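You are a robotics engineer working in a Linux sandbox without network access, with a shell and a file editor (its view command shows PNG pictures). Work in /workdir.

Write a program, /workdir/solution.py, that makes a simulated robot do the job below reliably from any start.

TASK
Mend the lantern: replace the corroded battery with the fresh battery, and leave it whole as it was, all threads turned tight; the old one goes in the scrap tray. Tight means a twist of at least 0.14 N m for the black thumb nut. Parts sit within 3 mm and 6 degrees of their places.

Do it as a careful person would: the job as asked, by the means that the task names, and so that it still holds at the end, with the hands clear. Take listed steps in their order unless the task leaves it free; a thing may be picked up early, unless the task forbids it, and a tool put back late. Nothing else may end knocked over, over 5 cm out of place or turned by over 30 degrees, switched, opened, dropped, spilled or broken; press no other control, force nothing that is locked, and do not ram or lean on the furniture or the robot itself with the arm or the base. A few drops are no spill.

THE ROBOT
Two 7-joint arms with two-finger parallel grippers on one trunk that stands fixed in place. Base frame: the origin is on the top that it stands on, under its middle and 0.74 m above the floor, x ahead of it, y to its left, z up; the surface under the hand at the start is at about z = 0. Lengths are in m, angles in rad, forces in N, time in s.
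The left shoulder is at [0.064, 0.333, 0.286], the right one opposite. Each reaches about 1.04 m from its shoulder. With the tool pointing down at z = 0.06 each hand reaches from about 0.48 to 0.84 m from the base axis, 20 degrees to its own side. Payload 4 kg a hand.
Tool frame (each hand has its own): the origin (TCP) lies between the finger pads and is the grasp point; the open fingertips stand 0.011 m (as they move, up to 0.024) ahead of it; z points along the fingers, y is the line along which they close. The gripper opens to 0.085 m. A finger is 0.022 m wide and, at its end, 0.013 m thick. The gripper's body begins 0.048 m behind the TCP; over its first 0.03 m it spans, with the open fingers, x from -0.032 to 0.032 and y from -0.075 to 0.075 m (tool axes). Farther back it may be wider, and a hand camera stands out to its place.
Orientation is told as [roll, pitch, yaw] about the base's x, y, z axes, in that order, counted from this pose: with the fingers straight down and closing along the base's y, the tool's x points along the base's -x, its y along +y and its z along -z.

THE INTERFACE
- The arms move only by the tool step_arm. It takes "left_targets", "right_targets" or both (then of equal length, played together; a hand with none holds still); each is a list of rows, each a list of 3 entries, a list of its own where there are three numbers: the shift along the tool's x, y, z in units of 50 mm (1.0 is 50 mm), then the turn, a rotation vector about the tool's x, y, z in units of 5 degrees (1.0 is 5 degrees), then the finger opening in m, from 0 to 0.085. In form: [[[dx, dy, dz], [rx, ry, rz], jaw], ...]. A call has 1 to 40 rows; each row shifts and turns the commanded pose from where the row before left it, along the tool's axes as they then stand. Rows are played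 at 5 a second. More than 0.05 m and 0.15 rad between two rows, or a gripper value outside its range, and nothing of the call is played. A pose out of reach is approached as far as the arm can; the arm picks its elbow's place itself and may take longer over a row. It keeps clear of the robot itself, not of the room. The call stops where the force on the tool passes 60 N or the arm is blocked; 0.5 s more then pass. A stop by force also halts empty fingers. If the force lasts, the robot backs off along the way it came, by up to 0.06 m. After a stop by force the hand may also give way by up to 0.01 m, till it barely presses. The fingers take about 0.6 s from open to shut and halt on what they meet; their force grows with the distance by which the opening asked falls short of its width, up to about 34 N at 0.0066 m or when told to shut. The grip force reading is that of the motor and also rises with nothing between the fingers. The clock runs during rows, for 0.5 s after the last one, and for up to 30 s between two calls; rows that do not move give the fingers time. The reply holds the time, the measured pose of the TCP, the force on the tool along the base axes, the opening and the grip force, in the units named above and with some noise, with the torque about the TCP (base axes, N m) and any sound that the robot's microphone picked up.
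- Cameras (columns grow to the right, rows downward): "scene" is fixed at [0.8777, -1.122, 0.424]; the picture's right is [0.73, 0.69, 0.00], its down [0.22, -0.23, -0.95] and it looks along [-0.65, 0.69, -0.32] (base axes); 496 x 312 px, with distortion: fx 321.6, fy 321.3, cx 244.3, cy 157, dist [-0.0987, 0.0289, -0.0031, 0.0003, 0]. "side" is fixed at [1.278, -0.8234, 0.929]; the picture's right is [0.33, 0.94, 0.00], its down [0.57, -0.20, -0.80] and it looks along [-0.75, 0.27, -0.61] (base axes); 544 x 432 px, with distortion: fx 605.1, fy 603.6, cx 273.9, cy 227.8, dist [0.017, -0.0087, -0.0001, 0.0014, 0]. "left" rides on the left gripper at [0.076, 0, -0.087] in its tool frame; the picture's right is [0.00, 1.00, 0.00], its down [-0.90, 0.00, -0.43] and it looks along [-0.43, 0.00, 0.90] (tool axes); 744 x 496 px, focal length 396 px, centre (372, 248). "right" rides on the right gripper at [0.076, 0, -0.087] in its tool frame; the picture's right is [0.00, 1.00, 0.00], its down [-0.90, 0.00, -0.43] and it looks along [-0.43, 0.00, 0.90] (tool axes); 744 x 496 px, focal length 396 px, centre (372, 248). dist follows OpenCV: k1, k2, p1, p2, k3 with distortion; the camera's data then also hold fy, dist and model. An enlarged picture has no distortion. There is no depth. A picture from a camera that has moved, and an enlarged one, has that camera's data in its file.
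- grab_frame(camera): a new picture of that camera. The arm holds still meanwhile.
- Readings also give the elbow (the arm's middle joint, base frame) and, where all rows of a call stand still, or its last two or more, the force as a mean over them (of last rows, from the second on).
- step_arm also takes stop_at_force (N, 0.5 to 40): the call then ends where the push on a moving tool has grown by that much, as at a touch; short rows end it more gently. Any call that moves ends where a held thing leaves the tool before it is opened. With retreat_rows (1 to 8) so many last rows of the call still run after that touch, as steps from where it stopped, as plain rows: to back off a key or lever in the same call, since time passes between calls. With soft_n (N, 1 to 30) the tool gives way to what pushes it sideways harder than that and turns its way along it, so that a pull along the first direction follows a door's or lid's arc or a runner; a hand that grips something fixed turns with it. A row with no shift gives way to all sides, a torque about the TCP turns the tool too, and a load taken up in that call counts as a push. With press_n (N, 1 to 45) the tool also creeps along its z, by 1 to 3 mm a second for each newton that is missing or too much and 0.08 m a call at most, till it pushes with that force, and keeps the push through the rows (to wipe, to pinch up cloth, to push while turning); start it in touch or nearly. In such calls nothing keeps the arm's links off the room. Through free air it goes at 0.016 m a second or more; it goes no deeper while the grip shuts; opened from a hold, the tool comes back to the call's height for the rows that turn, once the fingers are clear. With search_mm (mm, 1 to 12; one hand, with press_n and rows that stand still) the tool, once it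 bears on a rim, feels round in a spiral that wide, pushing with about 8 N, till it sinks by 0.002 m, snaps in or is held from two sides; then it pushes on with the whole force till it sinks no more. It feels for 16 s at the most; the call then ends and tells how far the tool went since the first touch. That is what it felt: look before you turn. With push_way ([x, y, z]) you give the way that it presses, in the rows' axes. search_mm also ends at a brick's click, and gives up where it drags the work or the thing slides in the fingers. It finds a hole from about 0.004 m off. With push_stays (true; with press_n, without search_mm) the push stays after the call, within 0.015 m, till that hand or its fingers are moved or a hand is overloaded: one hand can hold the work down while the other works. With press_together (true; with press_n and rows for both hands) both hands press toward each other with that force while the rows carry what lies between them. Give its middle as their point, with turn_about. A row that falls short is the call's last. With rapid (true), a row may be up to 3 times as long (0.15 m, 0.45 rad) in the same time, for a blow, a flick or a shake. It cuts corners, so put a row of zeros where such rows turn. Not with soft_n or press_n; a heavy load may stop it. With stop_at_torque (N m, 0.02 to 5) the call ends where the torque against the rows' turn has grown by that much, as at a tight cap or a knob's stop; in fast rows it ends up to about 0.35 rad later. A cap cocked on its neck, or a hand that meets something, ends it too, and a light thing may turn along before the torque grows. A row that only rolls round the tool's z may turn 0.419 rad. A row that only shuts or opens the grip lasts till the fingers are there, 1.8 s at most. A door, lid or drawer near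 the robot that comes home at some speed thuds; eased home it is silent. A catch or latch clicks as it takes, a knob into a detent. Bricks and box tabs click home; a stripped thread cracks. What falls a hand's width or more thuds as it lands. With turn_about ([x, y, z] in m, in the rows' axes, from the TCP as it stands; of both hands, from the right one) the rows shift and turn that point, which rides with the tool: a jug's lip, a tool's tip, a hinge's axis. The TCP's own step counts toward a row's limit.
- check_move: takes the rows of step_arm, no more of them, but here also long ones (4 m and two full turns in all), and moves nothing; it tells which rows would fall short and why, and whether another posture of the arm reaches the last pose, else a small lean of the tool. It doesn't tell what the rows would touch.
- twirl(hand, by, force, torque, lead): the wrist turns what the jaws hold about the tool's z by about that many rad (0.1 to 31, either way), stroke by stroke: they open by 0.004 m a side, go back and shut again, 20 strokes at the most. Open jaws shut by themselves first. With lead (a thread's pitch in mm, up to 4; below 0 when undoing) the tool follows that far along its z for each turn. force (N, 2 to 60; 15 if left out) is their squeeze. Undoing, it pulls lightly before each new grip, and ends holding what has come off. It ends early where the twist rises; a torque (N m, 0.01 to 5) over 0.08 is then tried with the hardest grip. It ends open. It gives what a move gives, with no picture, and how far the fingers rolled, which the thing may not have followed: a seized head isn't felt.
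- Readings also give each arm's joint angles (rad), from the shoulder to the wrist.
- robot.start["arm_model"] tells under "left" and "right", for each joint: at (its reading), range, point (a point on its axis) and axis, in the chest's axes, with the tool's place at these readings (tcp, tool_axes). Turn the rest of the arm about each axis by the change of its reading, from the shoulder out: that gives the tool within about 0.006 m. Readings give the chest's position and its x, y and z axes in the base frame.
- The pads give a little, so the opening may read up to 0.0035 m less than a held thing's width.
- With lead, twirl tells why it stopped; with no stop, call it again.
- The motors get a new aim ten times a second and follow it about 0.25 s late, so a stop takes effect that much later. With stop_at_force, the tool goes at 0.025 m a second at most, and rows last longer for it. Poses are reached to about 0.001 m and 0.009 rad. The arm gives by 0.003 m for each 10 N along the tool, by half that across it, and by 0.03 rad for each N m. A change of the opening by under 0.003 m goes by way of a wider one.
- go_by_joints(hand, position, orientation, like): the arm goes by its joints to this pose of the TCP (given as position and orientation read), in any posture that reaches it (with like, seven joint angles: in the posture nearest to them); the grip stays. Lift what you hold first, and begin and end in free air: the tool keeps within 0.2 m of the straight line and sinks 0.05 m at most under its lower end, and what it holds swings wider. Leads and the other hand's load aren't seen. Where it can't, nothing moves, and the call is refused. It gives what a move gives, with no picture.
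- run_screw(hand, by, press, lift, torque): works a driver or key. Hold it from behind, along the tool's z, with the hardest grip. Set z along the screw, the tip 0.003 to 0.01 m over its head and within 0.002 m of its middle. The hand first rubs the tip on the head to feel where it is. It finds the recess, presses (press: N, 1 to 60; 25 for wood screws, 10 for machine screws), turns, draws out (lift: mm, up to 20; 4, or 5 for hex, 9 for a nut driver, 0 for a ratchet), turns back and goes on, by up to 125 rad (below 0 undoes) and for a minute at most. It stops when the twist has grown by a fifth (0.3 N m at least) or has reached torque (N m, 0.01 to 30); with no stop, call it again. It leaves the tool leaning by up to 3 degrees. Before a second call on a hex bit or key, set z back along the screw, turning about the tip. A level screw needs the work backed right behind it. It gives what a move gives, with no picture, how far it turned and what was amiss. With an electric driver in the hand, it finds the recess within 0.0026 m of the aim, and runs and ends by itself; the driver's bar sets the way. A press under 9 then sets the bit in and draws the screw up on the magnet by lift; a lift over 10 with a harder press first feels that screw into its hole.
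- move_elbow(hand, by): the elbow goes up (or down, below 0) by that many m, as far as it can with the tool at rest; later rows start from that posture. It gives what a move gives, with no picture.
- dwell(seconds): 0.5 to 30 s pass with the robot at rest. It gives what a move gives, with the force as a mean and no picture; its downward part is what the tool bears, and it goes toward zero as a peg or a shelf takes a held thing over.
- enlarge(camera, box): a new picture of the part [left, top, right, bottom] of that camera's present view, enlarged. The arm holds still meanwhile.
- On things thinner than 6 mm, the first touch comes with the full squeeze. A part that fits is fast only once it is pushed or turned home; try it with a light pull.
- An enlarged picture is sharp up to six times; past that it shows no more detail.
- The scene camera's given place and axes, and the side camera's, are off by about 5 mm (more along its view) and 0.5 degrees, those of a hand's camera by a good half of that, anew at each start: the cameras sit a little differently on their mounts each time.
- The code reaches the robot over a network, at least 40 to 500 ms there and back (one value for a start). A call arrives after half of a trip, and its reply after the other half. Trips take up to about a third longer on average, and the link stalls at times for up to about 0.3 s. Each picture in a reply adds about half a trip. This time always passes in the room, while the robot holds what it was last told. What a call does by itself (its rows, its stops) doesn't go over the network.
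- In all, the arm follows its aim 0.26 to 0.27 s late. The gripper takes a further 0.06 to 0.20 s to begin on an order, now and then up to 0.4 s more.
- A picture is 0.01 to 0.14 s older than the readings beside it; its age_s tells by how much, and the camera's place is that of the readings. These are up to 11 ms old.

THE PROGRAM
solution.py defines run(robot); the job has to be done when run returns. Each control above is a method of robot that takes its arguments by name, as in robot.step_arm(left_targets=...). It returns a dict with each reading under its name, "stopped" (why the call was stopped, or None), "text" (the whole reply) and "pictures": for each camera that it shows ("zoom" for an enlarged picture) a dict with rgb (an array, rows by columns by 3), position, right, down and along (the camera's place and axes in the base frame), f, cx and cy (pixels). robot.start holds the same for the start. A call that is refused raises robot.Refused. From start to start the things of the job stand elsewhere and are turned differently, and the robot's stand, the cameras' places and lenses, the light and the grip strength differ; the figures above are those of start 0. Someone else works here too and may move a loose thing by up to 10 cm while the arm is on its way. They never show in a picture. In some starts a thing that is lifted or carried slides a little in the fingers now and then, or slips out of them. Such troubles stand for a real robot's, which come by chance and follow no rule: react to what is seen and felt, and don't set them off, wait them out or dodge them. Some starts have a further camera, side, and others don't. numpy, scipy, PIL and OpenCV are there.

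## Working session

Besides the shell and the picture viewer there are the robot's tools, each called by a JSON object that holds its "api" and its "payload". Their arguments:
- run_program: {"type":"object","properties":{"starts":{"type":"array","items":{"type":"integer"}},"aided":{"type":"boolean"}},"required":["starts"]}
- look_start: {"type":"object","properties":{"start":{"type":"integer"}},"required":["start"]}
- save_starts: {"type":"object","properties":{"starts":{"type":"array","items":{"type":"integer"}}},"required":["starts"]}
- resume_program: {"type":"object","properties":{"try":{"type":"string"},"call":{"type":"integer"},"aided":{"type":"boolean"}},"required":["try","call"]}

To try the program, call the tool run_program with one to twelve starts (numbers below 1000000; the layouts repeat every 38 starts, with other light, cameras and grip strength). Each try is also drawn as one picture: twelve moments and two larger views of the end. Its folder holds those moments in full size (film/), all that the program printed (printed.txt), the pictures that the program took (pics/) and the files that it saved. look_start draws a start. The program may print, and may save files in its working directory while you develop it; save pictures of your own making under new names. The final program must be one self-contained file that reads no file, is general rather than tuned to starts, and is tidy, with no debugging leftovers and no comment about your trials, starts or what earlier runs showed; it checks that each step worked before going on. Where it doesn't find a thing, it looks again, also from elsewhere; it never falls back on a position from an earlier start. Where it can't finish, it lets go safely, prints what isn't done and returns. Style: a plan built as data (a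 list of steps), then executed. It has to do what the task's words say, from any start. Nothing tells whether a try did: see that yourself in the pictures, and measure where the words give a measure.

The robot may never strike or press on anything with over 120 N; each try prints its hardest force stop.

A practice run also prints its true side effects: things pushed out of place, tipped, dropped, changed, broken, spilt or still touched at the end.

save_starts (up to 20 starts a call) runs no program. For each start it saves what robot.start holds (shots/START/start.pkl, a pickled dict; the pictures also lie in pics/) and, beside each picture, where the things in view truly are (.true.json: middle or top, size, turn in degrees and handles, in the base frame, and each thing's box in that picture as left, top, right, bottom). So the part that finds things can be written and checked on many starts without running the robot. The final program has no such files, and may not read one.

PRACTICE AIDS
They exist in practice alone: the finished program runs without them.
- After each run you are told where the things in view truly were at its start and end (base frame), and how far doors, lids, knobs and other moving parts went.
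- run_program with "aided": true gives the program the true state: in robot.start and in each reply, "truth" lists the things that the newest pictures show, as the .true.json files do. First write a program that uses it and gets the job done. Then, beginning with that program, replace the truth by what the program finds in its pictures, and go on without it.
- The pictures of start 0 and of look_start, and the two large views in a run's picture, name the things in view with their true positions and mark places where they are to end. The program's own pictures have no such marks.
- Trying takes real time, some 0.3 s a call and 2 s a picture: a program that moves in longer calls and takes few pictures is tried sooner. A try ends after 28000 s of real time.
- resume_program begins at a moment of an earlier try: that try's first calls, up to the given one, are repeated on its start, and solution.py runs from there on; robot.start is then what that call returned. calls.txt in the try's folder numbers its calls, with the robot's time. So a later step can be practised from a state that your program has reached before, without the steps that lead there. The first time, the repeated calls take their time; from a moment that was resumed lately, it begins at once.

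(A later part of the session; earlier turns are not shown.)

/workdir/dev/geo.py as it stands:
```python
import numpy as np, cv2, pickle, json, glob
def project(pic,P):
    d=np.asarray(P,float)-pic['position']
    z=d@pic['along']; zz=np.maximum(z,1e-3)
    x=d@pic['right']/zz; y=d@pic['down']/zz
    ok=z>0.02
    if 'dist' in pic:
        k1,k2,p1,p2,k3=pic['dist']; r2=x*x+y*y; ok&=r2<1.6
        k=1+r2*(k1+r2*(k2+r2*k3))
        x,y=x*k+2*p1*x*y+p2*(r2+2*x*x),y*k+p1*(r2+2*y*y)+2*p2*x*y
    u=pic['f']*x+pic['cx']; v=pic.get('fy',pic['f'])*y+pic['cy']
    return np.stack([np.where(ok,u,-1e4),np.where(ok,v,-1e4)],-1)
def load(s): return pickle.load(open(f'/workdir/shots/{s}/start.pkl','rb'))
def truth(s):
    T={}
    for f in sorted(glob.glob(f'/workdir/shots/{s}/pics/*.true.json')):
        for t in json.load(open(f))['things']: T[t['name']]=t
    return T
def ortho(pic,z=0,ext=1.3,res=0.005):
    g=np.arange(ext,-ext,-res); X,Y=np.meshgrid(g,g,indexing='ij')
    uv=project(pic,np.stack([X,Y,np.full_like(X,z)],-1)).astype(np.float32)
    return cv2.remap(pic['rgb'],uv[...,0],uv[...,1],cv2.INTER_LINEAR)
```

```bash
cd /workdir && cat runs/020_start0/res.txt; cat dev/x4.py dev/x5.py; cat dev/x8.py; grep -v '^   TRUE' runs/019_start0/printed.txt | cut -c1-200 | head -40
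```

```text
twirl yaw 2.636 z 0.1807 F [-0.1, -0.1, -0.9] Tz 0.03 | body [0.281, -0.419] -122.0 nuts [29.0, 48.0] | the twist at the wrist rose to the torque asked for
loose0.10 yaw 2.643 z 0.1807 F [0.6, -0.1, 1.2] Tz 0.14 | body [0.28, -0.419] -122.0 nuts [29.0, 48.0] | stopped in row 2 (right hand): the torque grew by the amount asked; the commanded pose is now the measured one
loose0.15 yaw 2.646 z 0.1807 F [0.0, 0.1, -0.9] Tz 0.19 | body [0.28, -0.419] -121.0 nuts [28.0, 47.0] | stopped in row 2 (right hand): the torque grew by the amount asked; the commanded pose is now the measured one
loose0.20 yaw 2.674 z 0.1807 F [0.6, -0.6, -0.1] Tz 0.20 | body [0.279, -0.418] -120.0 nuts [28.0, 48.0] | stopped in row 3 (right hand): the torque grew by the amount asked; the commanded pose is now the measured one
loose0.25 yaw 2.787 z 0.1806 F [1.0, -0.8, 0.4] Tz -0.05 | body [0.277, -0.418] -119.0 nuts [29.0, 53.0] | None
loose0.30 yaw 2.904 z 0.1809 F [1.1, 2.1, 3.5] Tz -0.17 | body [0.277, -0.418] -118.0 nuts [28.0, 59.0] | None
back yaw -2.871 z 0.1810 F [-1.1, 0.7, 4.2] Tz -0.04 | body [0.276, -0.418] -118.0 nuts [28.0, 88.0] | None
tight0.06 yaw -3.035 z 0.1800 F [-0.7, 1.7, 1.6] Tz 0.01 | body [0.276, -0.418] -118.0 nuts [28.0, 79.0] | stopped in row 7 (right hand): the torque grew by the amount asked; the commanded pose is now the measured one
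tight0.10 yaw 3.070 z 0.1798 F [-0.4, 0.8, 0.3] Tz -0.02 | body [0.276, -0.418] -118.0 nuts [29.0, 69.0] | stopped in row 7 (right hand): the torque grew by the amount asked; the commanded pose is now the measured one
tight0.15 yaw 2.923 z 0.1798 F [-0.1, -0.6, 0.6] Tz -0.04 | body [0.276, -0.418] -118.0 nuts [28.0, 60.0] | stopped in row 6 (right hand): the torque grew by the amount asked; the commanded pose is now the measured one
tight0.20 yaw 2.815 z 0.1798 F [0.5, 0.9, 0.0] Tz -0.03 | body [0.276, -0.418] -118.0 nuts [28.0, 54.0] | stopped in row 5 (right hand): the torque grew by the amount asked; the commanded pose is now the measured one
tight0.25 yaw 2.728 z 0.1798 F [-0.2, -0.1, 0.3] Tz -0.11 | body [0.276, -0.418] -118.0 nuts [28.0, 49.0] | stopped in row 4 (right hand): the torque grew by the amount asked; the commanded pose is now the measured one
tight0.30 yaw 2.437 z 0.1797 F [-0.1, -0.4, -0.3] Tz 0.20 | body [0.286, -0.424] -128.0 nuts [28.0, 43.0] | None
press0.20 yaw 2.419 z 0.1810 F [1.0, 1.1, -0.4] Tz -0.12 | body [0.285, -0.423] -127.0 nuts [28.0, 42.0] | stopped in row 2 (right hand): the torque grew by the amount asked; the commanded pose is now the measured one
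press0.25 yaw 2.400 z 0.1819 F [-0.1, 1.1, 0.5] Tz -0.13 | body [0.285, -0.423] -127.0 nuts [29.0, 42.0] | stopped in row 3 (right hand): the torque grew by the amount asked; the commanded pose is now the measured one
press0.30 yaw 2.386 z 0.1819 F [0.3, -0.2, 0.3] Tz -0.12 | body [0.285, -0.423] -126.0 nuts [28.0, 40.0] | stopped in row 3 (right hand): the torque grew by the amount asked; the commanded pose is now the measured one
press0.35 yaw 2.328 z 0.1817 F [-0.7, -0.2, -0.3] Tz -0.02 | body [0.285, -0.423] -126.0 nuts [28.0, 38.0] | stopped in row 3 (right hand): the torque grew by the amount asked; the commanded pose is now the measured one
def unscrew(x,h,N,tag,y0):
    x.jgo(h,[N[0],N[1],0.24],y0)
    x.move(h,z=0.177,jaw=0.036,hold=1); x.fine(h,[N[0],N[1],0.177],down(y0))
    A=4.4;G=0.018
    for i in range(16):
        r=x.play(h,still(G)+roll(A/2,0,G)+up(0.0008*A/6.283,G)+roll(A/2,0,G),'stroke %d'%i)
        if i>=6:
            r=x.play(h,up(0.002,G)+still(G,3),'pull')
            if r[h+'_contact_force'][2]>-2:
                r=x.play(h,up(0.002,G)+still(G,3),'pull more')
                if r[h+'_contact_force'][2]>-2: break
                x.play(h,up(-0.002,G))
            x.play(h,up(-0.002,G))
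            x.snap('side',tag+'s%d'%i,[250,175,350,250]); x.truth('nut')
        x.play(h,still(0.032)+roll(-A,0,0.032))
    x.move(h,dz=0.02,hold=1); x.snap(h,tag+'off'); x.truth('nut','body')
    x.move(h,z=0.24)
def run(robot):
    x=X(robot); h='right'; T0=time.time()
    L=np.array([0.278,-0.412,0.152]); a=np.radians(-118); ex=np.array([np.cos(a),np.sin(a),0]); ey=np.array([-np.sin(a),np.cos(a),0])
    for k,s in enumerate((1,-1)):
        N=L+s*0.064*ex; az=np.arctan2(N[1]+0.33,N[0]-0.06)
        unscrew(x,h,N,'n%d'%k,az+np.pi-2.2)
        P=[(0.29,-0.64),(0.24,-0.58)][k]
        x.jgo(h,[*P,0.24],2.5)
        x.put(h,P,0.02,0.04)
        x.snap(h,'n%dpark'%k); x.truth('nut')
        x.move(h,z=0.24)
    x.jgo(h,x.vpos(L,0.2,a+np.pi),a+np.pi); x.snap(h,'nonuts'); x.truth('body')
    x.snap(h,'nonutz',[310,40,434,123])
    x.snap('side','nonut_s',[250,175,350,250])
    print('end',time.time()-T0)
def weigh(x,h,tag):
    r=x.upd(x.r.dwell(seconds=2)); x.show(h,r,tag)
def run(robot):
    x=X(robot); h='right'; T0=time.time(); x.jaw[h]=0.018
    L=np.array([0.277,-0.411,0.152]); a=np.radians(-117); ex=np.array([np.cos(a),np.sin(a),0]); ey=np.array([-np.sin(a),np.cos(a),0])
    Y=a+np.pi; SB=[235,165,385,285]
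    x.move(h,z=0.33)
    x.jgo(h,[0.38,-0.56,0.3],Y+1.57); x.put(h,[0.38,-0.56],0.023,0.04); x.move(h,z=0.3)
    x.jgo(h,x.vpos(L,0.2,Y),Y); x.snap(h,'nonuts'); x.truth('body','hood')
    x.snap(h,'nonutz',[310,40,434,123])
    x.move(h,[L[0],L[1],0.22],jaw=0.04); x.move(h,z=0.183); x.fine(h,[L[0],L[1],0.183],down(Y),n=2)
    x.grip(h,0); x.move(h,dz=0.04,step=0.005,stop_at_force=15); weigh(x,h,'hood'); x.snap(h,'hoodup'); x.snap('side','hoodup_s',SB); x.snap('scene','hoodup_c',[225,110,305,210]); x.truth('hood','globe')
    x.move(h,z=0.28); x.put(h,[0.68,-0.44],0.183-0.137,0.04); x.snap(h,'hoodpark'); x.truth('hood'); x.move(h,z=0.28,jaw=0.085)
    x.view(h,L*[1,1,0]+[0,0,0.1],0.24,Y); x.snap(h,'globe0'); x.snap('side','globe_s',SB);x.snap('scene','globe_c',[225,130,305,210])
    x.view(h,L*[1,1,0]+[0,0,0.1],0.24,Y+1.57); x.snap(h,'globe1'); x.truth('globe','deck')
    x.move(h,[L[0],L[1],0.2],Y); x.move(h,z=0.135,step=0.02); x.fine(h,[L[0],L[1],0.135],down(Y),n=2)
    x.grip(h,0.052); x.move(h,dz=0.08,step=0.005,stop_at_force=15); weigh(x,h,'globe'); x.snap(h,'globeup'); x.truth('globe','deck')
    x.move(h,z=0.28); x.put(h,[0.64,-0.62],0.135-0.072,0.085,lift=0.1); x.snap(h,'globepark'); x.truth('globe'); x.move(h,z=0.28)
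    x.view(h,L*[1,1,0]+[0,0,0.08],0.24,Y); x.snap(h,'deck0'); x.snap('side','deck_s',SB);x.snap('scene','deck_c',[225,130,305,210])
    x.move(h,[L[0],L[1],0.2],Y,jaw=0.05); x.move(h,z=0.13,step=0.02); x.fine(h,[L[0],L[1],0.13],down(Y),n=2)
    x.grip(h,0.0); x.move(h,dz=0.11,step=0.005,stop_at_force=15); weigh(x,h,'deck'); x.snap(h,'deckup'); x.snap('scene','deckup_c',[225,110,305,210]); x.truth()
    x.move(h,z=0.28); x.put(h,[0.44,-0.39],0.13-0.068,0.05,lift=0.1); x.snap(h,'deckpark'); x.truth('deck'); x.move(h,z=0.28,jaw=0.085)
    for i,y in enumerate([Y,Y+1.57,Y+3.14]):
        x.jgo(h,x.vpos(L*[1,1,0]+[0,0,0.05],0.26,y),y); x.snap(h,'in%d'%i); x.snap(h,'inz%d'%i,[222,130,522,330])
    x.snap('side','in_s',SB);x.snap('scene','in_c',[225,130,305,210]); x.truth()
    print('end',time.time()-T0)
def weigh(x,h,tag,t=2):
    r=x.upd(x.r.dwell(seconds=t)); x.show(h,r,tag)
def run(robot):
    x=X(robot); h='right'; x.jaw[h]=0.08
    L=np.array([0.2762,-0.4125,0]); a=np.radians(-117); ex=np.array([np.cos(a),np.sin(a),0]); ey=np.array([-np.sin(a),np.cos(a),0]); ez=np.array([0,0,1.])
    def lean(Y,f): return down(Y)@rotm([0,-f,0])
    x.move(h,z=0.15); x.move(h,[0.638,-0.62,0.15],2.4); x.move(h,z=0.066,step=0.01,stop_at_force=4); x.grip(h,0.052); x.move(h,z=0.18); x.put(h,[0.52,-0.47],0.066,0.08,lift=0.09)
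    x.snap(h,'f'); x.truth('fresh','globe')
    t=x.thing('fresh')[0]; b=np.radians(t['yaw']); F=np.array(t['centre'])*[1,1,0]; R=lean(b+np.pi,0.1)
    G=F+0.04*ez-0.012*R[:,2]
    x.move(h,G+0.1*ez,R1=R,jaw=0.06); x.move(h,dz=-0.06); x.fine(h,G+0.04*ez,R,n=1); x.move(h,G,step=0.005,stop_at_force=3); x.snap(h,'fg'); x.truth('fresh')
    x.grip(h,0); x.move(h,dz=0.03)
    for i in range(4):
        x.snap(h,'fh%d'%i); x.truth('fresh'); weigh(x,h,'',10)
    x.move(h,z=0.26); x.snap(h,'fr1'); x.truth('fresh')
    R=lean(a+np.pi,0.1); G=L+0.045*ez-0.012*R[:,2]
    x.move(h,G+0.2*ez,R1=R); x.snap(h,'fr2'); x.truth('fresh','body')
    x.move(h,z=0.225,step=0.01); x.fine(h,G*[1,1,0]+0.225*ez,R,n=2); x.snap(h,'fr3'); x.truth('fresh','body')
    x.move(h,z=0.11,step=0.01,stop_at_force=4); x.fine(h,G*[1,1,0]+0.11*ez,R,n=2); x.snap(h,'fr4'); x.truth('fresh','body')
    for i in range(14):
        r=x.move(h,dz=-0.005,step=0.0025,stop_at_force=12,hold=2)
        if r['stopped'] or r['right_contact_force'][2]>10: break
    x.snap(h,'fr5'); x.truth('fresh','body')
    x.grip(h,0.055); x.move(h,z=0.2,step=0.01,stop_at_force=5); x.snap(h,'fr6'); x.truth('fresh','body')
t601 p 0.2459 -0.4762 0.1776 o -0.003 0.002 1.963 F -1.9 -1.4 -0.7 T 0.02 0.02 0.02 w 0.0212 32.1 q -0.4 0.0 0.3 2.3 -0.0 0.8 -0.5 e [0.1 0.  0.1] grip
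    body [0.279, -0.424] -120.0 nuts [(29.0, 0.162), (66.0, 0.161)] [-2.22, -1.78, 0.3]
t603 p 0.2462 -0.4763 0.1775 o -0.003 0.006 1.962 F -6.9 1.8 25.2 T -0.01 0.11 0.02 w 0.0212 32.4 q -0.3 0.0 0.3 2.3 -0.0 0.8 -0.5 e [ 0.4 -0.1  0. ] press
    body [0.279, -0.424] -120.0 nuts [(29.0, 0.162), (66.0, 0.161)] [-6.09, 1.59, 21.69]
t604 p 0.2464 -0.4767 0.1767 o -0.007 0.006 1.873 F -3.2 3.6 24.1 T -0.10 0.07 0.08 w 0.0212 32.0 q -0.3 0.0 0.3 2.3 -0.0 0.8 -0.6 e [ 0.2 -0.4 -0.8] tight
    body [0.279, -0.424] -120.0 nuts [(30.0, 0.162), (62.0, 0.161)] [-6.09, 1.59, 21.69]
t606 p 0.2469 -0.4767 0.1763 o -0.003 0.009 1.772 F -3.9 2.3 22.9 T -0.04 0.11 0.17 w 0.0212 32.1 q -0.3 0.0 0.3 2.3 -0.0 0.8 -0.7 e [ 0.5  0.  -0.4] tight
    body [0.279, -0.424] -120.0 nuts [(30.0, 0.162), (58.0, 0.161)] [-6.09, 1.59, 21.69]
t608 p 0.2475 -0.4772 0.1765 o -0.004 0.007 1.681 F -3.9 3.9 24.3 T -0.04 0.36 0.40 w 0.0217 32.7 q -0.3 0.0 0.3 2.3 -0.0 0.8 -0.8 e [ 0.6 -0.5  0.2] tight
    body [0.28, -0.424] -120.0 nuts [(29.0, 0.162), (55.0, 0.161)] [-6.09, 1.59, 21.69]
t609 p 0.2478 -0.4776 0.1761 o -0.003 0.005 1.581 F -2.5 1.2 24.7 T 0.14 0.27 0.41 w 0.0217 33.4 q -0.3 0.0 0.3 2.3 -0.0 0.8 -0.9 e [ 0.3 -0.4 -0.4] tight
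    body [0.28, -0.425] -120.0 nuts [(29.0, 0.162), (53.0, 0.161)] [-6.09, 1.59, 21.69]
{'right_position': [0.2478, -0.4776, 0.1761], 'right_orientation': [-0.003, 0.005, 1.581], 'right_contact_force': [-2.5, 1.2, 24.7], 'right_wrist_torque': [0.14, 0.27, 0.41], 'right_grip_width': 0.021
t612 p 0.2478 -0.4776 0.1761 o -0.003 0.007 1.578 F -2.4 1.2 23.4 T 0.13 0.25 0.39 w 0.0217 33.3 q -0.3 0.0 0.3 2.3 -0.0 0.8 -0.9 dwell
{'left_mean force': [0.07, 0.06, -0.08], 'right_mean force': [-2.39, 0.83, 23.82]}
t613 p 0.2478 -0.4774 0.1761 o -0.003 0.003 1.611 F -2.5 2.4 25.1 T 0.14 0.23 -0.34 w 0.0217 32.9 q -0.3 0.0 0.3 2.3 -0.0 0.8 -0.8 e [0.  0.2 0. ] loose
    body [0.28, -0.425] -120.0 nuts [(29.0, 0.162), (53.0, 0.161)] [-2.39, 0.83, 23.82]
t615 p 0.2476 -0.4770 0.1762 o -0.003 0.004 1.674 F -1.4 1.9 24.2 T 0.14 0.23 -0.40 w 0.0214 32.7 q -0.3 0.0 0.3 2.3 -0.0 0.8 -0.8 e [-0.2  0.4  0.1] loose
    body [0.28, -0.425] -120.0 nuts [(29.0, 0.162), (53.0, 0.161)] [-2.39, 0.83, 23.82]
t617 p 0.2475 -0.4768 0.1762 o -0.004 0.003 1.730 F -2.2 2.3 23.5 T 0.15 0.23 -0.46 w 0.0214 32.0 q -0.3 0.0 0.3 2.3 -0.0 0.8 -0.7 e [-0.1  0.2  0. ] loose
    body [0.28, -0.425] -120.0 nuts [(30.0, 0.162), (54.0, 0.161)] [-2.39, 0.83, 23.82]
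t618 p 0.2475 -0.4771 0.1762 o -0.004 0.002 1.789 F -1.5 1.8 23.9 T 0.12 0.24 -0.55 w 0.0214 31.8 q -0.3 0.0 0.3 2.3 -0.0 0.8 -0.7 e [ 0.  -0.3  0. ] loose
    body [0.279, -0.425] -119.0 nuts [(29.0, 0.162), (56.0, 0.161)] [-2.39, 0.83, 23.82]
t620 p 0.2474 -0.4773 0.1762 o -0.004 0.002 1.852 F -2.1 1.7 25.1 T 0.14 0.27 -0.41 w 0.0214 32.2 q -0.3 0.0 0.3 2.3 -0.0 0.8 -0.6 e [-0.1 -0.2  0. ] loose
    body [0.279, -0.425] -119.0 nuts [(30.0, 0.162), (59.0, 0.161)] [-2.39, 0.83, 23.82]
t622 p 0.2472 -0.4774 0.1762 o -0.004 0.002 1.916 F -2.2 2.0 24.3 T 0.16 0.25 -0.41 w 0.0214 31.5 q -0.3 0.0 0.3 2.3 -0.0 0.8 -0.5 e [-0.2 -0.1  0. ] loose
    body [0.279, -0.425] -119.0 nuts [(30.0, 0.162), (62.0, 0.161)] [-2.39, 0.83, 23.82]
```

```bash
cd /workdir/dev && cat > l2.py <<'E'
import geo,numpy as np,re
tab={}
for l in open('/tmp/v4.txt'):
    m=re.match(r'(\d+) .*\((\S+) (\S+) \S+\) (\S+)',l); tab[int(m[1])]=(float(m[2]),float(m[3]),float(m[4]))
for s in range(38):
    st=geo.load(s); T=geo.truth(s); x,y,a=tab[s]; a=np.radians(a); n=np.array([-np.sin(a),np.cos(a)])
    o=f'{s:2d} '
    for h,b in(('left',(0.06,0.33)),('right',(0.06,-0.33))):
        p=np.array(st[h+'_position']); d=p[:2]-b
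        o+='%s b%4.0f r%.2f z%.2f q3 %.1f q7 %4.1f ty %5.2f | '%(h[0],np.degrees(np.arctan2(d[1],d[0])),np.hypot(*d),p[2],st[h+'_joint angles'][2],st[h+'_joint angles'][6],(np.array(b)-(x,y))@n)
    if 'leaflet' in T: o+='leaf ty %.2f'%((np.array(T['leaflet']['centre'][:2])-(x,y))@n)
    print(o)
E
python l2.py; grep -n "" ../runs/013_start0/printed.txt | grep -v TRUE | cut -c1-200 | sed -n 1,50p; cat x7.py
```

```text
 0 l b -51 r0.50 z0.35 q3 0.0 q7  2.3 ty -0.18 | r b -37 r0.45 z0.36 q3 0.5 q7 -2.3 ty  0.28 | leaf ty -0.17
 1 l b -53 r0.51 z0.32 q3 0.1 q7  2.3 ty -0.21 | r b -18 r0.35 z0.33 q3 1.1 q7 -2.7 ty  0.26 | leaf ty -0.21
 2 l b -36 r0.59 z0.33 q3 -0.0 q7  2.5 ty -0.18 | r b -28 r0.36 z0.37 q3 0.6 q7 -2.6 ty  0.28 | leaf ty -0.20
 3 l b  23 r0.28 z0.42 q3 -0.2 q7 -2.7 ty  0.28 | r b  47 r0.46 z0.33 q3 0.0 q7  2.3 ty -0.19 | leaf ty -0.15
 4 l b -34 r0.59 z0.35 q3 -0.2 q7  2.5 ty -0.19 | r b -29 r0.34 z0.40 q3 0.4 q7 -2.6 ty  0.27 | leaf ty -0.20
 5 l b -39 r0.62 z0.30 q3 -0.1 q7  2.4 ty -0.19 | r b -20 r0.41 z0.39 q3 1.0 q7 -2.5 ty  0.28 | leaf ty -0.05
 6 l b -53 r0.51 z0.36 q3 -0.0 q7  2.2 ty -0.20 | r b -31 r0.45 z0.34 q3 0.7 q7 -2.4 ty  0.27 | leaf ty -0.17
 7 l b -44 r0.55 z0.38 q3 -0.0 q7  2.4 ty -0.19 | r b -35 r0.36 z0.35 q3 0.4 q7 -2.5 ty  0.28 | leaf ty -0.17
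 8 l b -42 r0.54 z0.39 q3 -0.4 q7  2.3 ty -0.19 | r b -28 r0.39 z0.34 q3 0.5 q7 -2.6 ty  0.28 | leaf ty -0.18
 9 l b -46 r0.56 z0.40 q3 0.1 q7  2.4 ty -0.19 | r b -24 r0.28 z0.41 q3 -1.0 q7 -2.5 ty  0.28 | leaf ty -0.13
10 l b -41 r0.53 z0.40 q3 -0.0 q7  2.4 ty -0.19 | r b -21 r0.38 z0.38 q3 1.1 q7 -2.5 ty  0.28 | leaf ty -0.21
11 l b -24 r0.27 z0.41 q3 0.1 q7  2.7 ty -0.09 | r b  40 r0.40 z0.32 q3 -0.2 q7  2.4 ty -0.09 | 
12 l b -37 r0.60 z0.32 q3 -0.1 q7  2.5 ty -0.20 | r b -23 r0.38 z0.41 q3 1.1 q7 -2.5 ty  0.27 | leaf ty -0.21
13 l b -41 r0.53 z0.40 q3 0.0 q7  2.4 ty -0.19 | r b -31 r0.35 z0.33 q3 0.6 q7 -2.5 ty  0.28 | leaf ty -0.07
14 l b -36 r0.60 z0.30 q3 -0.1 q7  2.5 ty -0.09 | r b -24 r0.46 z0.34 q3 0.8 q7 -2.4 ty -0.09 | 
15 l b -43 r0.54 z0.38 q3 0.0 q7  2.4 ty -0.19 | r b -29 r0.36 z0.38 q3 0.6 q7 -2.6 ty  0.27 | leaf ty -0.12
16 l b -37 r0.60 z0.30 q3 -0.2 q7  2.4 ty -0.19 | r b -21 r0.33 z0.40 q3 0.3 q7 -2.8 ty  0.28 | leaf ty -0.14
17 l b -52 r0.50 z0.41 q3 -0.0 q7  2.2 ty -0.20 | r b -28 r0.37 z0.37 q3 0.5 q7 -2.6 ty  0.27 | leaf ty -0.18
18 l b -39 r0.62 z0.33 q3 -0.0 q7  2.4 ty -0.20 | r b -40 r0.45 z0.33 q3 0.4 q7 -2.3 ty  0.27 | leaf ty -0.18
19 l b  24 r0.37 z0.40 q3 0.6 q7 -2.6 ty -0.09 | r b  47 r0.46 z0.34 q3 0.0 q7  2.3 ty -0.09 | 
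20 l b -46 r0.57 z0.38 q3 -0.1 q7  2.3 ty  0.23 | r b -24 r0.45 z0.34 q3 0.9 q7 -2.4 ty  0.22 | leaf ty -0.16
21 l b -41 r0.53 z0.40 q3 0.0 q7  2.4 ty -0.19 | r b -18 r0.30 z0.43 q3 -0.1 q7 -2.8 ty  0.27 | leaf ty -0.16
22 l b -42 r0.53 z0.41 q3 -0.0 q7  2.4 ty -0.18 | r b -33 r0.35 z0.38 q3 0.4 q7 -2.5 ty  0.28 | leaf ty -0.17
23 l b -33 r0.58 z0.32 q3 -0.4 q7  2.4 ty -0.09 | r b -21 r0.38 z0.33 q3 0.8 q7 -2.6 ty -0.09 | 
24 l b   3 r0.36 z0.34 q3 1.3 q7  2.5 ty -0.08 | r b  38 r0.39 z0.34 q3 -0.3 q7  2.4 ty -0.09 | 
25 l b -52 r0.51 z0.40 q3 -0.2 q7  2.2 ty -0.19 | r b -19 r0.37 z0.40 q3 1.2 q7 -2.6 ty  0.28 | leaf ty -0.12
26 l b  19 r0.29 z0.43 q3 -0.1 q7 -2.8 ty -0.09 | r b  51 r0.49 z0.30 q3 0.0 q7  2.3 ty -0.09 | 
27 l b -40 r0.52 z0.39 q3 -0.2 q7  2.4 ty -0.18 | r b -35 r0.35 z0.41 q3 0.3 q7 -2.5 ty  0.28 | leaf ty -0.10
28 l b -44 r0.55 z0.39 q3 -0.0 q7  2.4 ty -0.18 | r b -20 r0.34 z0.40 q3 0.4 q7 -2.8 ty  0.28 | leaf ty -0.16
29 l b -44 r0.56 z0.41 q3 0.0 q7  2.4 ty -0.20 | r b -34 r0.37 z0.35 q3 0.5 q7 -2.5 ty  0.27 | leaf ty -0.11
30 l b -39 r0.62 z0.30 q3 -0.0 q7  2.5 ty -0.19 | r b -30 r0.36 z0.32 q3 0.6 q7 -2.5 ty  0.27 | leaf ty -0.16
31 l b -40 r0.62 z0.33 q3 -0.0 q7  2.4 ty -0.20 | r b -19 r0.29 z0.43 q3 -0.1 q7 -2.8 ty  0.27 | leaf ty -0.18
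32 l b -43 r0.54 z0.38 q3 -0.1 q7  2.4 ty -0.09 | r b -20 r0.36 z0.39 q3 1.2 q7 -2.6 ty -0.09 | 
33 l b -44 r0.55 z0.38 q3 -0.0 q7  2.4 ty -0.08 | r b -25 r0.38 z0.37 q3 0.7 q7 -2.6 ty -0.09 | 
34 l b  22 r0.38 z0.34 q3 0.6 q7 -2.6 ty -0.19 | r b  51 r0.50 z0.34 q3 0.1 q7  2.3 ty -0.18 | 
35 l b -35 r0.59 z0.30 q3 -0.2 q7  2.5 ty -0.20 | r b -23 r0.40 z0.38 q3 0.9 q7 -2.5 ty  0.27 | leaf ty -0.20
36 l b -38 r0.61 z0.30 q3 -0.1 q7  2.5 ty -0.21 | r b -22 r0.46 z0.34 q3 0.8 q7 -2.5 ty  0.26 | leaf ty -0.21
37 l b -42 r0.54 z0.41 q3 -0.4 q7  2.3 ty -0.20 | r b -19 r0.39 z0.32 q3 1.0 q7 -2.5 ty  0.27 | leaf ty -0.09
1:t410 p 0.3302 -0.5996 0.2402 o 0.000 0.000 2.356 F -0.6 -0.1 -0.7 T 0.00 0.01 -0.03 w 0.0157 33.4 q -0.8 0.2 0.0 1.8 0.0 1.1 0.0 e [0.2 0.4 0.2] jgo [-0.79  0.25  0.    1.8   0.    1.09  0.  ]
2:t411 p 0.3300 -0.5994 0.2400 o 0.000 0.000 2.356 F 0.0 0.9 0.5 T 0.00 0.00 -0.04 w 0.0157 33.6 q -0.8 0.2 0.0 1.8 0.0 1.1 0.0 e [0.  0.6 0. ] 
3:t413 p 0.3296 -0.5981 0.0384 o 0.002 0.017 2.356 F 0.0 -0.3 5.3 T -0.29 -0.23 0.00 w 0.0157 33.3 q -0.8 0.6 0.0 2.1 -0.0 0.4 0.0 e [-0.4  1.9  4.4] 
4:t415 p 0.3300 -0.5993 0.0314 o 0.002 0.009 2.360 F -0.9 0.1 2.1 T -0.08 -0.10 0.04 w 0.0157 33.7 q -0.8 0.6 0.0 2.1 -0.0 0.4 0.0 e [ 0.   0.7 13.4]  stopped in row 5 (right hand): the force on the t
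5:t416 p 0.3294 -0.5986 0.0314 o 0.002 -0.002 2.360 F 0.5 -0.4 0.2 T -0.03 -0.01 -0.02 w 0.0305 0.1 q -0.8 0.6 0.0 2.1 -0.0 0.4 0.0 e [-0.6  0.7  0. ] grip
6:t418 p 0.3291 -0.6004 0.0804 o 0.002 0.000 2.358 F -0.2 0.4 0.0 T 0.02 -0.02 -0.04 w 0.0305 0.0 q -0.8 0.5 0.0 2.0 -0.0 0.6 0.0 e [-0.9 -1.1 -1. ] 
8:t420 p 0.3282 -0.6012 0.2503 o 0.002 0.002 2.358 F 0.1 -0.3 -0.6 T 0.03 -0.01 0.02 w 0.055 0.1 q -0.8 0.2 0.0 1.8 -0.0 1.1 0.0 e [-1.8 -1.9  0.3] 
9:t425 p 0.2711 -0.4225 0.2499 o -0.004 0.005 1.105 F 0.9 -0.9 0.9 T 0.01 -0.01 -0.01 w 0.055 0.0 q -0.4 -0.1 -0.0 2.2 0.0 1.1 -1.6 e [-0.1 -0.2 -0.1] jgo [-0.42 -0.12  0.    2.16  0.    1.09 -1.62]
10:t426 p 0.2707 -0.4218 0.1915 o 0.000 -0.004 1.096 F 0.3 0.0 0.3 T 0.00 0.01 0.00 w 0.055 0.1 q -0.4 -0.0 -0.0 2.3 -0.0 0.9 -1.6 e [-0.5  0.5  1.5] 
11:t428 p 0.2722 -0.4231 0.1900 o 0.002 0.005 1.105 F 0.6 -0.8 0.0 T 0.02 0.02 -0.01 w 0.055 0.0 q -0.4 -0.0 -0.0 2.3 0.0 0.9 -1.6 e [ 0.5 -0.3  1.5] fine from [ 0.5 -0.5 -1.5]
12:t433 p 0.2714 -0.4218 0.0738 o 0.002 0.005 1.105 F -0.7 0.5 -0.4 T -0.02 -0.01 0.03 w 0.055 0.1 q -0.4 0.3 0.0 2.5 0.0 0.3 -1.6 e [-0.3  1.  -1.2] 
13:t436 p 0.2723 -0.4237 0.0509 o 0.002 0.005 1.105 F 0.2 0.0 1.2 T -0.01 0.03 0.00 w 0.055 0.0 q -0.4 0.4 0.0 2.5 0.0 0.2 -1.6 e [ 0.6 -0.9  4.9]  stopped in row 15 (right hand): the force on the too
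16:t438 p 0.2725 -0.4226 0.0578 o 0.000 0.005 1.105 F 0.9 -0.2 0.1 T 0.04 0.01 0.02 w 0.055 0.1 q -0.4 0.4 0.0 2.5 -0.0 0.2 -1.6 e [0.2 1.1 0.8] 
17:t440 p 0.2721 -0.4225 0.0576 o 0.004 0.005 1.105 F 0.0 -0.2 0.6 T 0.05 -0.03 -0.01 w 0.0468 34.4 q -0.4 0.4 0.0 2.5 -0.0 0.2 -1.6 e [-0.2  1.2  0.6] grip
18:t443 p 0.2720 -0.4246 0.0768 o 0.003 0.007 1.107 F -0.5 -0.4 -4.3 T -0.08 0.04 0.01 w 0.0468 33.4 q -0.4 0.3 0.0 2.5 0.0 0.3 -1.6 e [-0.3 -0.9 -0.2] 
19:t445 p 0.2718 -0.4245 0.0773 o 0.003 0.007 1.107 F 0.3 0.0 -4.5 T -0.04 -0.03 0.02 w 0.0468 33.0 q -0.4 0.3 0.0 2.5 0.0 0.3 -1.6 bat
22:t453 p 0.2728 -0.4216 0.2401 o 0.003 0.007 1.107 F 0.0 1.4 -4.8 T -0.06 0.02 -0.03 w 0.0468 33.9 q -0.4 -0.1 0.0 2.2 0.0 1.1 -1.6 e [0.5 2.1 0.1] 
23:t456 p 0.2727 -0.4216 0.2399 o 0.003 0.007 1.107 F -0.6 0.1 -5.5 T -0.07 0.04 0.02 w 0.0468 33.5 q -0.4 -0.1 0.0 2.2 0.0 1.1 -1.6 bat
26:t461 p 0.4751 -0.6702 0.2398 o -0.002 0.000 2.334 F -0.4 0.6 -5.1 T 0.00 -0.05 0.01 w 0.0468 33.1 q -0.7 0.6 -0.0 1.3 0.0 1.3 -0.1 e [ 0.1 -0.2 -0.2] jgo [-0.69  0.59  0.    1.26  0.    1.29 -0.11]
27:t462 p 0.4751 -0.6700 0.2399 o -0.002 0.000 2.334 F 0.6 -0.1 -4.1 T -0.04 -0.04 -0.02 w 0.0468 33.9 q -0.7 0.6 -0.0 1.3 0.0 1.3 -0.1 e [ 0.1  0.  -0.1] 
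28:t464 p 0.4745 -0.6678 0.0665 o 0.000 -0.007 2.335 F -0.2 -0.2 -0.9 T 0.14 0.17 0.02 w 0.0468 33.5 q -0.7 0.8 0.0 1.5 -0.0 0.9 -0.1 e [-0.5  2.2  2.5] 
29:t465 p 0.4743 -0.6684 0.0657 o 0.000 -0.009 2.335 F -0.2 -0.8 -3.3 T 0.01 0.04 -0.01 w 0.0468 33.5 q -0.7 0.8 0.0 1.5 -0.0 0.9 -0.1 e [-0.7  1.6 17.7]  stopped in row 3 (right hand): the force on t
30:t467 p 0.4751 -0.6691 0.0660 o 0.000 0.002 2.335 F 0.7 -0.8 0.2 T -0.02 0.01 -0.01 w 0.0708 0.1 q -0.7 0.8 0.0 1.5 -0.0 0.9 -0.1 e [ 0.8 -0.7  0.3] grip
31:t469 p 0.4732 -0.6699 0.2155 o 0.000 0.002 2.335 F -0.9 0.3 0.8 T -0.01 0.03 -0.01 w 0.0708 0.1 q -0.7 0.6 0.0 1.3 -0.0 1.2 -0.1 e [-1.1 -1.5 -0.2] 
34:t474 p 0.5630 -0.5304 0.2003 o 0.002 -0.003 -2.728 F -0.5 0.3 -0.2 T -0.02 0.02 -0.01 w 0.0708 0.0 q -0.4 0.6 -0.0 1.3 0.0 1.2 0.8 e [-0.   0.1  0.3] jgo [-0.38  0.63  0.    1.31  0.    1.2   0.8 ]
35:t477 p 0.5654 -0.5369 0.0599 o 0.025 0.002 -2.731 F -0.4 -4.3 12.8 T -0.50 -0.17 -0.05 w 0.0731 6.2 q -0.4 0.8 -0.0 1.5 0.0 0.8 0.8 e [ 2.4 -6.4  7.9] 
36:t478 p 0.5631 -0.5283 0.0469 o -0.017 0.001 -2.712 F 2.1 -2.3 6.0 T -0.12 -0.02 0.06 w 0.0747 3.2 q -0.4 0.8 -0.0 1.5 0.0 0.8 0.8 e [ 2.4 -4.1  2.8] fine from [-2.4  6.4 -7.9]
37:t484 p 0.5619 -0.5256 0.0478 o -0.027 0.002 -2.710 F 0.4 1.2 7.7 T -0.01 0.02 0.01 w 0.0318 17.1 q -0.4 0.8 -0.0 1.5 0.0 0.9 0.8 e [ 1.2 -1.4  3.7] grip
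38:t486 p 0.5577 -0.5250 0.2596 o -0.030 -0.002 -2.712 F 0.5 0.2 -0.3 T 0.02 0.00 -0.01 w 0.0318 17.0 q -0.4 0.6 -0.0 1.2 -0.0 1.4 0.8 e [-3.  -0.8 -0.4] 
39:t489 p 0.5579 -0.5251 0.2593 o -0.030 -0.002 -2.712 F 0.0 0.5 1.1 T -0.01 0.03 0.01 w 0.0318 16.9 q -0.4 0.6 -0.0 1.2 -0.0 1.4 0.8 fresh
41:t497 p 0.2711 -0.4224 0.2601 o 0.000 0.002 1.103 F 0.2 1.3 0.0 T -0.03 -0.02 0.00 w 0.0318 17.6 q -0.4 -0.1 0.0 2.1 0.0 1.1 -1.6 e [-0.1 -0.1  0.1] jgo [-0.42 -0.13  0.    2.14  0.    1.13 -1.62]
42:t499 p 0.2727 -0.4219 0.2249 o 0.000 0.002 1.103 F -0.8 1.0 0.7 T 0.00 0.00 0.01 w 0.0318 17.1 q -0.4 -0.1 0.0 2.2 0.0 1.0 -1.6 e [ 1.5  0.4 -0.1] 
43:t500 p 0.2713 -0.4232 0.2257 o 0.000 0.002 1.094 F 0.8 0.0 -0.6 T -0.01 0.01 0.02 w 0.0318 16.7 q -0.4 -0.1 0.0 2.2 0.0 1.0 -1.6 e [ 1.6 -0.5  0.6] fine from [-1.5 -0.4  0.1]
44:t501 p 0.2709 -0.4222 0.2256 o -0.002 -0.003 1.101 F -0.2 -0.2 1.0 T 0.01 -0.01 -0.04 w 0.0318 17.8 q -0.4 -0.1 0.0 2.2 0.0 1.0 -1.6 e [ 1.3 -0.4  1.2] fine from [-0.1  0.9 -0.7]
47:t507 p 0.2684 -0.4204 0.1107 o 0.000 -0.003 1.101 F 0.1 0.1 0.1 T 0.00 0.06 0.02 w 0.0318 16.9 q -0.4 0.2 0.0 2.5 -0.0 0.5 -1.6 e [-1.2  1.4  0.7] 
48:t508 p 0.2710 -0.4232 0.1109 o -0.002 -0.003 1.101 F -0.2 0.0 0.0 T 0.00 -0.03 0.00 w 0.0318 17.5 q -0.4 0.2 0.0 2.5 -0.0 0.5 -1.6 e [-1.4  0.5  1.6] fine from [ 2.8 -1.9 -0.7]
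49:t509 p 0.2718 -0.4222 0.1101 o 0.002 0.005 1.101 F -1.0 -0.3 -0.9 T -0.03 0.00 -0.01 w 0.0318 16.6 q -0.4 0.2 0.0 2.5 -0.0 0.5 -1.6 e [-0.8  0.6  1.7] fine from [ 0.2  0.9 -0.9]
52:t511 p 0.2728 -0.4217 0.1058 o 0.002 0.005 1.101 F -1.0 -0.2 0.0 T -0.02 0.00 -0.01 w 0.0318 17.3 q -0.4 0.2 0.0 2.5 -0.0 0.5 -1.6 e [0.2 1.1 1.4] 
53:t513 p 0.2719 -0.4229 0.1021 o 0.002 0.005 1.101 F -0.7 -0.7 0.3 T -0.01 -0.03 -0.02 w 0.0318 16.8 q -0.4 0.2 0.0 2.5 -0.0 0.4 -1.6 e [-0.7 -0.1  1.7] 
54:t515 p 0.2721 -0.4229 0.0983 o 0.002 0.005 1.101 F -0.3 -0.8 -0.1 T -0.03 0.02 0.03 w 0.0318 17.1 q -0.4 0.2 0.0 2.5 -0.0 0.4 -1.6 e [-0.5 -0.1  1.9] 
55:t517 p 0.2723 -0.4230 0.0940 o 0.002 0.005 1.101 F 0.4 0.2 0.7 T 0.00 -0.01 0.05 w 0.0318 16.9 q -0.4 0.3 0.0 2.5 -0.0 0.4 -1.6 e [-0.3 -0.2  1.6] 
56:t518 p 0.2729 -0.4221 0.0894 o 0.002 0.005 1.101 F -0.4 -0.4 -0.3 T -0.04 0.00 -0.02 w 0.0318 17.4 q -0.4 0.3 0.0 2.5 -0.0 0.4 -1.6 e [0.3 0.7 1. ] 
57:t520 p 0.2729 -0.4223 0.0859 o 0.002 0.005 1.101 F -1.1 0.0 0.4 T -0.03 0.02 0.00 w 0.0318 17.1 q -0.4 0.3 0.0 2.5 -0.0 0.4 -1.6 e [0.3 0.5 1.5] 
58:t522 p 0.2726 -0.4233 0.0820 o 0.002 0.005 1.101 F -0.2 0.9 0.6 T 0.05 -0.02 0.02 w 0.0318 17.4 q -0.4 0.3 0.0 2.5 -0.0 0.3 -1.6 e [-0.  -0.5  1.6] 
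59:t524 p 0.2731 -0.4233 0.0782 o 0.002 0.005 1.101 F -0.6 -0.4 0.4 T 0.00 0.02 -0.02 w 0.0318 17.0 q -0.4 0.3 0.0 2.5 -0.0 0.3 -1.6 e [ 0.5 -0.5  1.8] 
60:t525 p 0.2728 -0.4227 0.0738 o 0.002 0.005 1.101 F 0.6 0.5 0.5 T 0.00 0.01 -0.02 w 0.0318 16.6 q -0.4 0.3 0.0 2.5 -0.0 0.3 -1.6 e [0.2 0.1 1.4] 
61:t527 p 0.2727 -0.4226 0.0703 o 0.002 0.005 1.101 F 0.4 -0.3 -0.2 T 0.01 0.02 -0.02 w 0.0318 17.4 q -0.4 0.3 0.0 2.5 -0.0 0.3 -1.6 e [0.1 0.2 1.9] 
62:t529 p 0.2733 -0.4229 0.0665 o 0.002 0.005 1.101 F 0.9 0.7 0.0 T 0.01 -0.02 -0.01 w 0.0318 17.9 q -0.4 0.4 0.0 2.5 -0.0 0.3 -1.6 e [ 0.7 -0.1  2.1] 
63:t530 p 0.2720 -0.4229 0.0632 o 0.002 0.005 1.101 F 0.1 -0.5 0.2 T 0.04 0.03 0.00 w 0.0318 17.1 q -0.4 0.4 0.0 2.5 -0.0 0.3 -1.6 e [-0.6 -0.1  2.8] 
64:t532 p 0.2731 -0.4235 0.0600 o -0.002 0.005 1.101 F 0.3 -2.1 4.1 T -0.03 -0.07 0.05 w 0.0318 16.8 q -0.4 0.4 0.0 2.5 -0.0 0.2 -1.6 e [ 0.5 -0.7  3.6] 
def weigh(x,h,tag):
    r=x.upd(x.r.dwell(seconds=2)); x.show(h,r,tag)
def run(robot):
    x=X(robot); h='right'; x.jaw[h]=0.0
    L=np.array([0.2762,-0.4125,0]); a=np.radians(-117); ex=np.array([np.cos(a),np.sin(a),0]); ey=np.array([-np.sin(a),np.cos(a),0]); ez=np.array([0,0,1.])
    x.jgo(h,[0.24,-0.1,0.33],0.9) if 0 else None
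    Y=np.radians(135)
    x.jgo(h,[0.33,-0.6,0.24],Y)
    x.put(h,[0.33,-0.6],0.078-0.052,0.03); x.snap(h,'bar3'); x.truth('bar'); x.move(h,z=0.25,jaw=0.055)
    Y=a+np.pi; G=L+0.011*ex
    x.jgo(h,G+0.25*ez,Y); x.move(h,z=0.19); x.fine(h,G+0.19*ez,down(Y),n=1)
    x.move(h,z=0.075,step=0.01,stop_at_force=3)
    x.move(h,z=0.046,step=0.002,stop_at_force=3); x.snap(h,'bat2');x.snap('side','bat2s',[235,165,385,285]); x.truth('body','corr')
    x.move(h,z=0.057); x.grip(h,0); x.move(h,dz=0.02,step=0.002,stop_at_force=20); weigh(x,h,'bat'); x.snap(h,'bat3'); x.truth('body','corr')
    x.move(h,z=0.24,step=0.01,stop_at_force=8); weigh(x,h,'bat'); x.snap(h,'bat4'); x.truth('body','corr')
    Y=np.radians(-46+180)
    x.jgo(h,[0.467+0.008,-0.662-0.008,0.24],Y); x.put(h,[0.467+0.008,-0.662-0.008],0.056,0.07,lift=0.15); x.snap(h,'bat5'); x.truth('corr','fresh')
    b=np.radians(24); F=np.array([0.553,-0.535,0])+0.011*np.array([np.cos(b),np.sin(b),0]); Y=b+np.pi
    x.jgo(h,F+0.2*ez,Y); x.snap(h,'fr0'); x.move(h,z=0.052,step=0.02); x.fine(h,F+0.052*ez,down(Y),n=1); x.grip(h,0); x.move(h,z=0.26); weigh(x,h,'fresh'); x.snap(h,'fr1'); x.truth('fresh')
    Y=a+np.pi
    x.jgo(h,G+0.26*ez,Y); x.snap(h,'fr2'); x.move(h,z=0.225,step=0.01); x.fine(h,G+0.225*ez,down(Y),n=2); x.snap(h,'fr3'); x.truth('fresh','body')
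    x.move(h,z=0.11,step=0.01,stop_at_force=4); x.fine(h,G+0.11*ez,down(Y),n=2); x.snap(h,'fr4'); x.truth('fresh','body')
    for i in range(14):
        r=x.move(h,dz=-0.004,step=0.002,stop_at_force=12,hold=2)
        if r['stopped']: break
    x.snap(h,'fr5'); x.truth('fresh','body')
    x.grip(h,0.055); x.move(h,z=0.2,step=0.01,stop_at_force=5); x.snap(h,'fr6'); x.truth('fresh','body')
```

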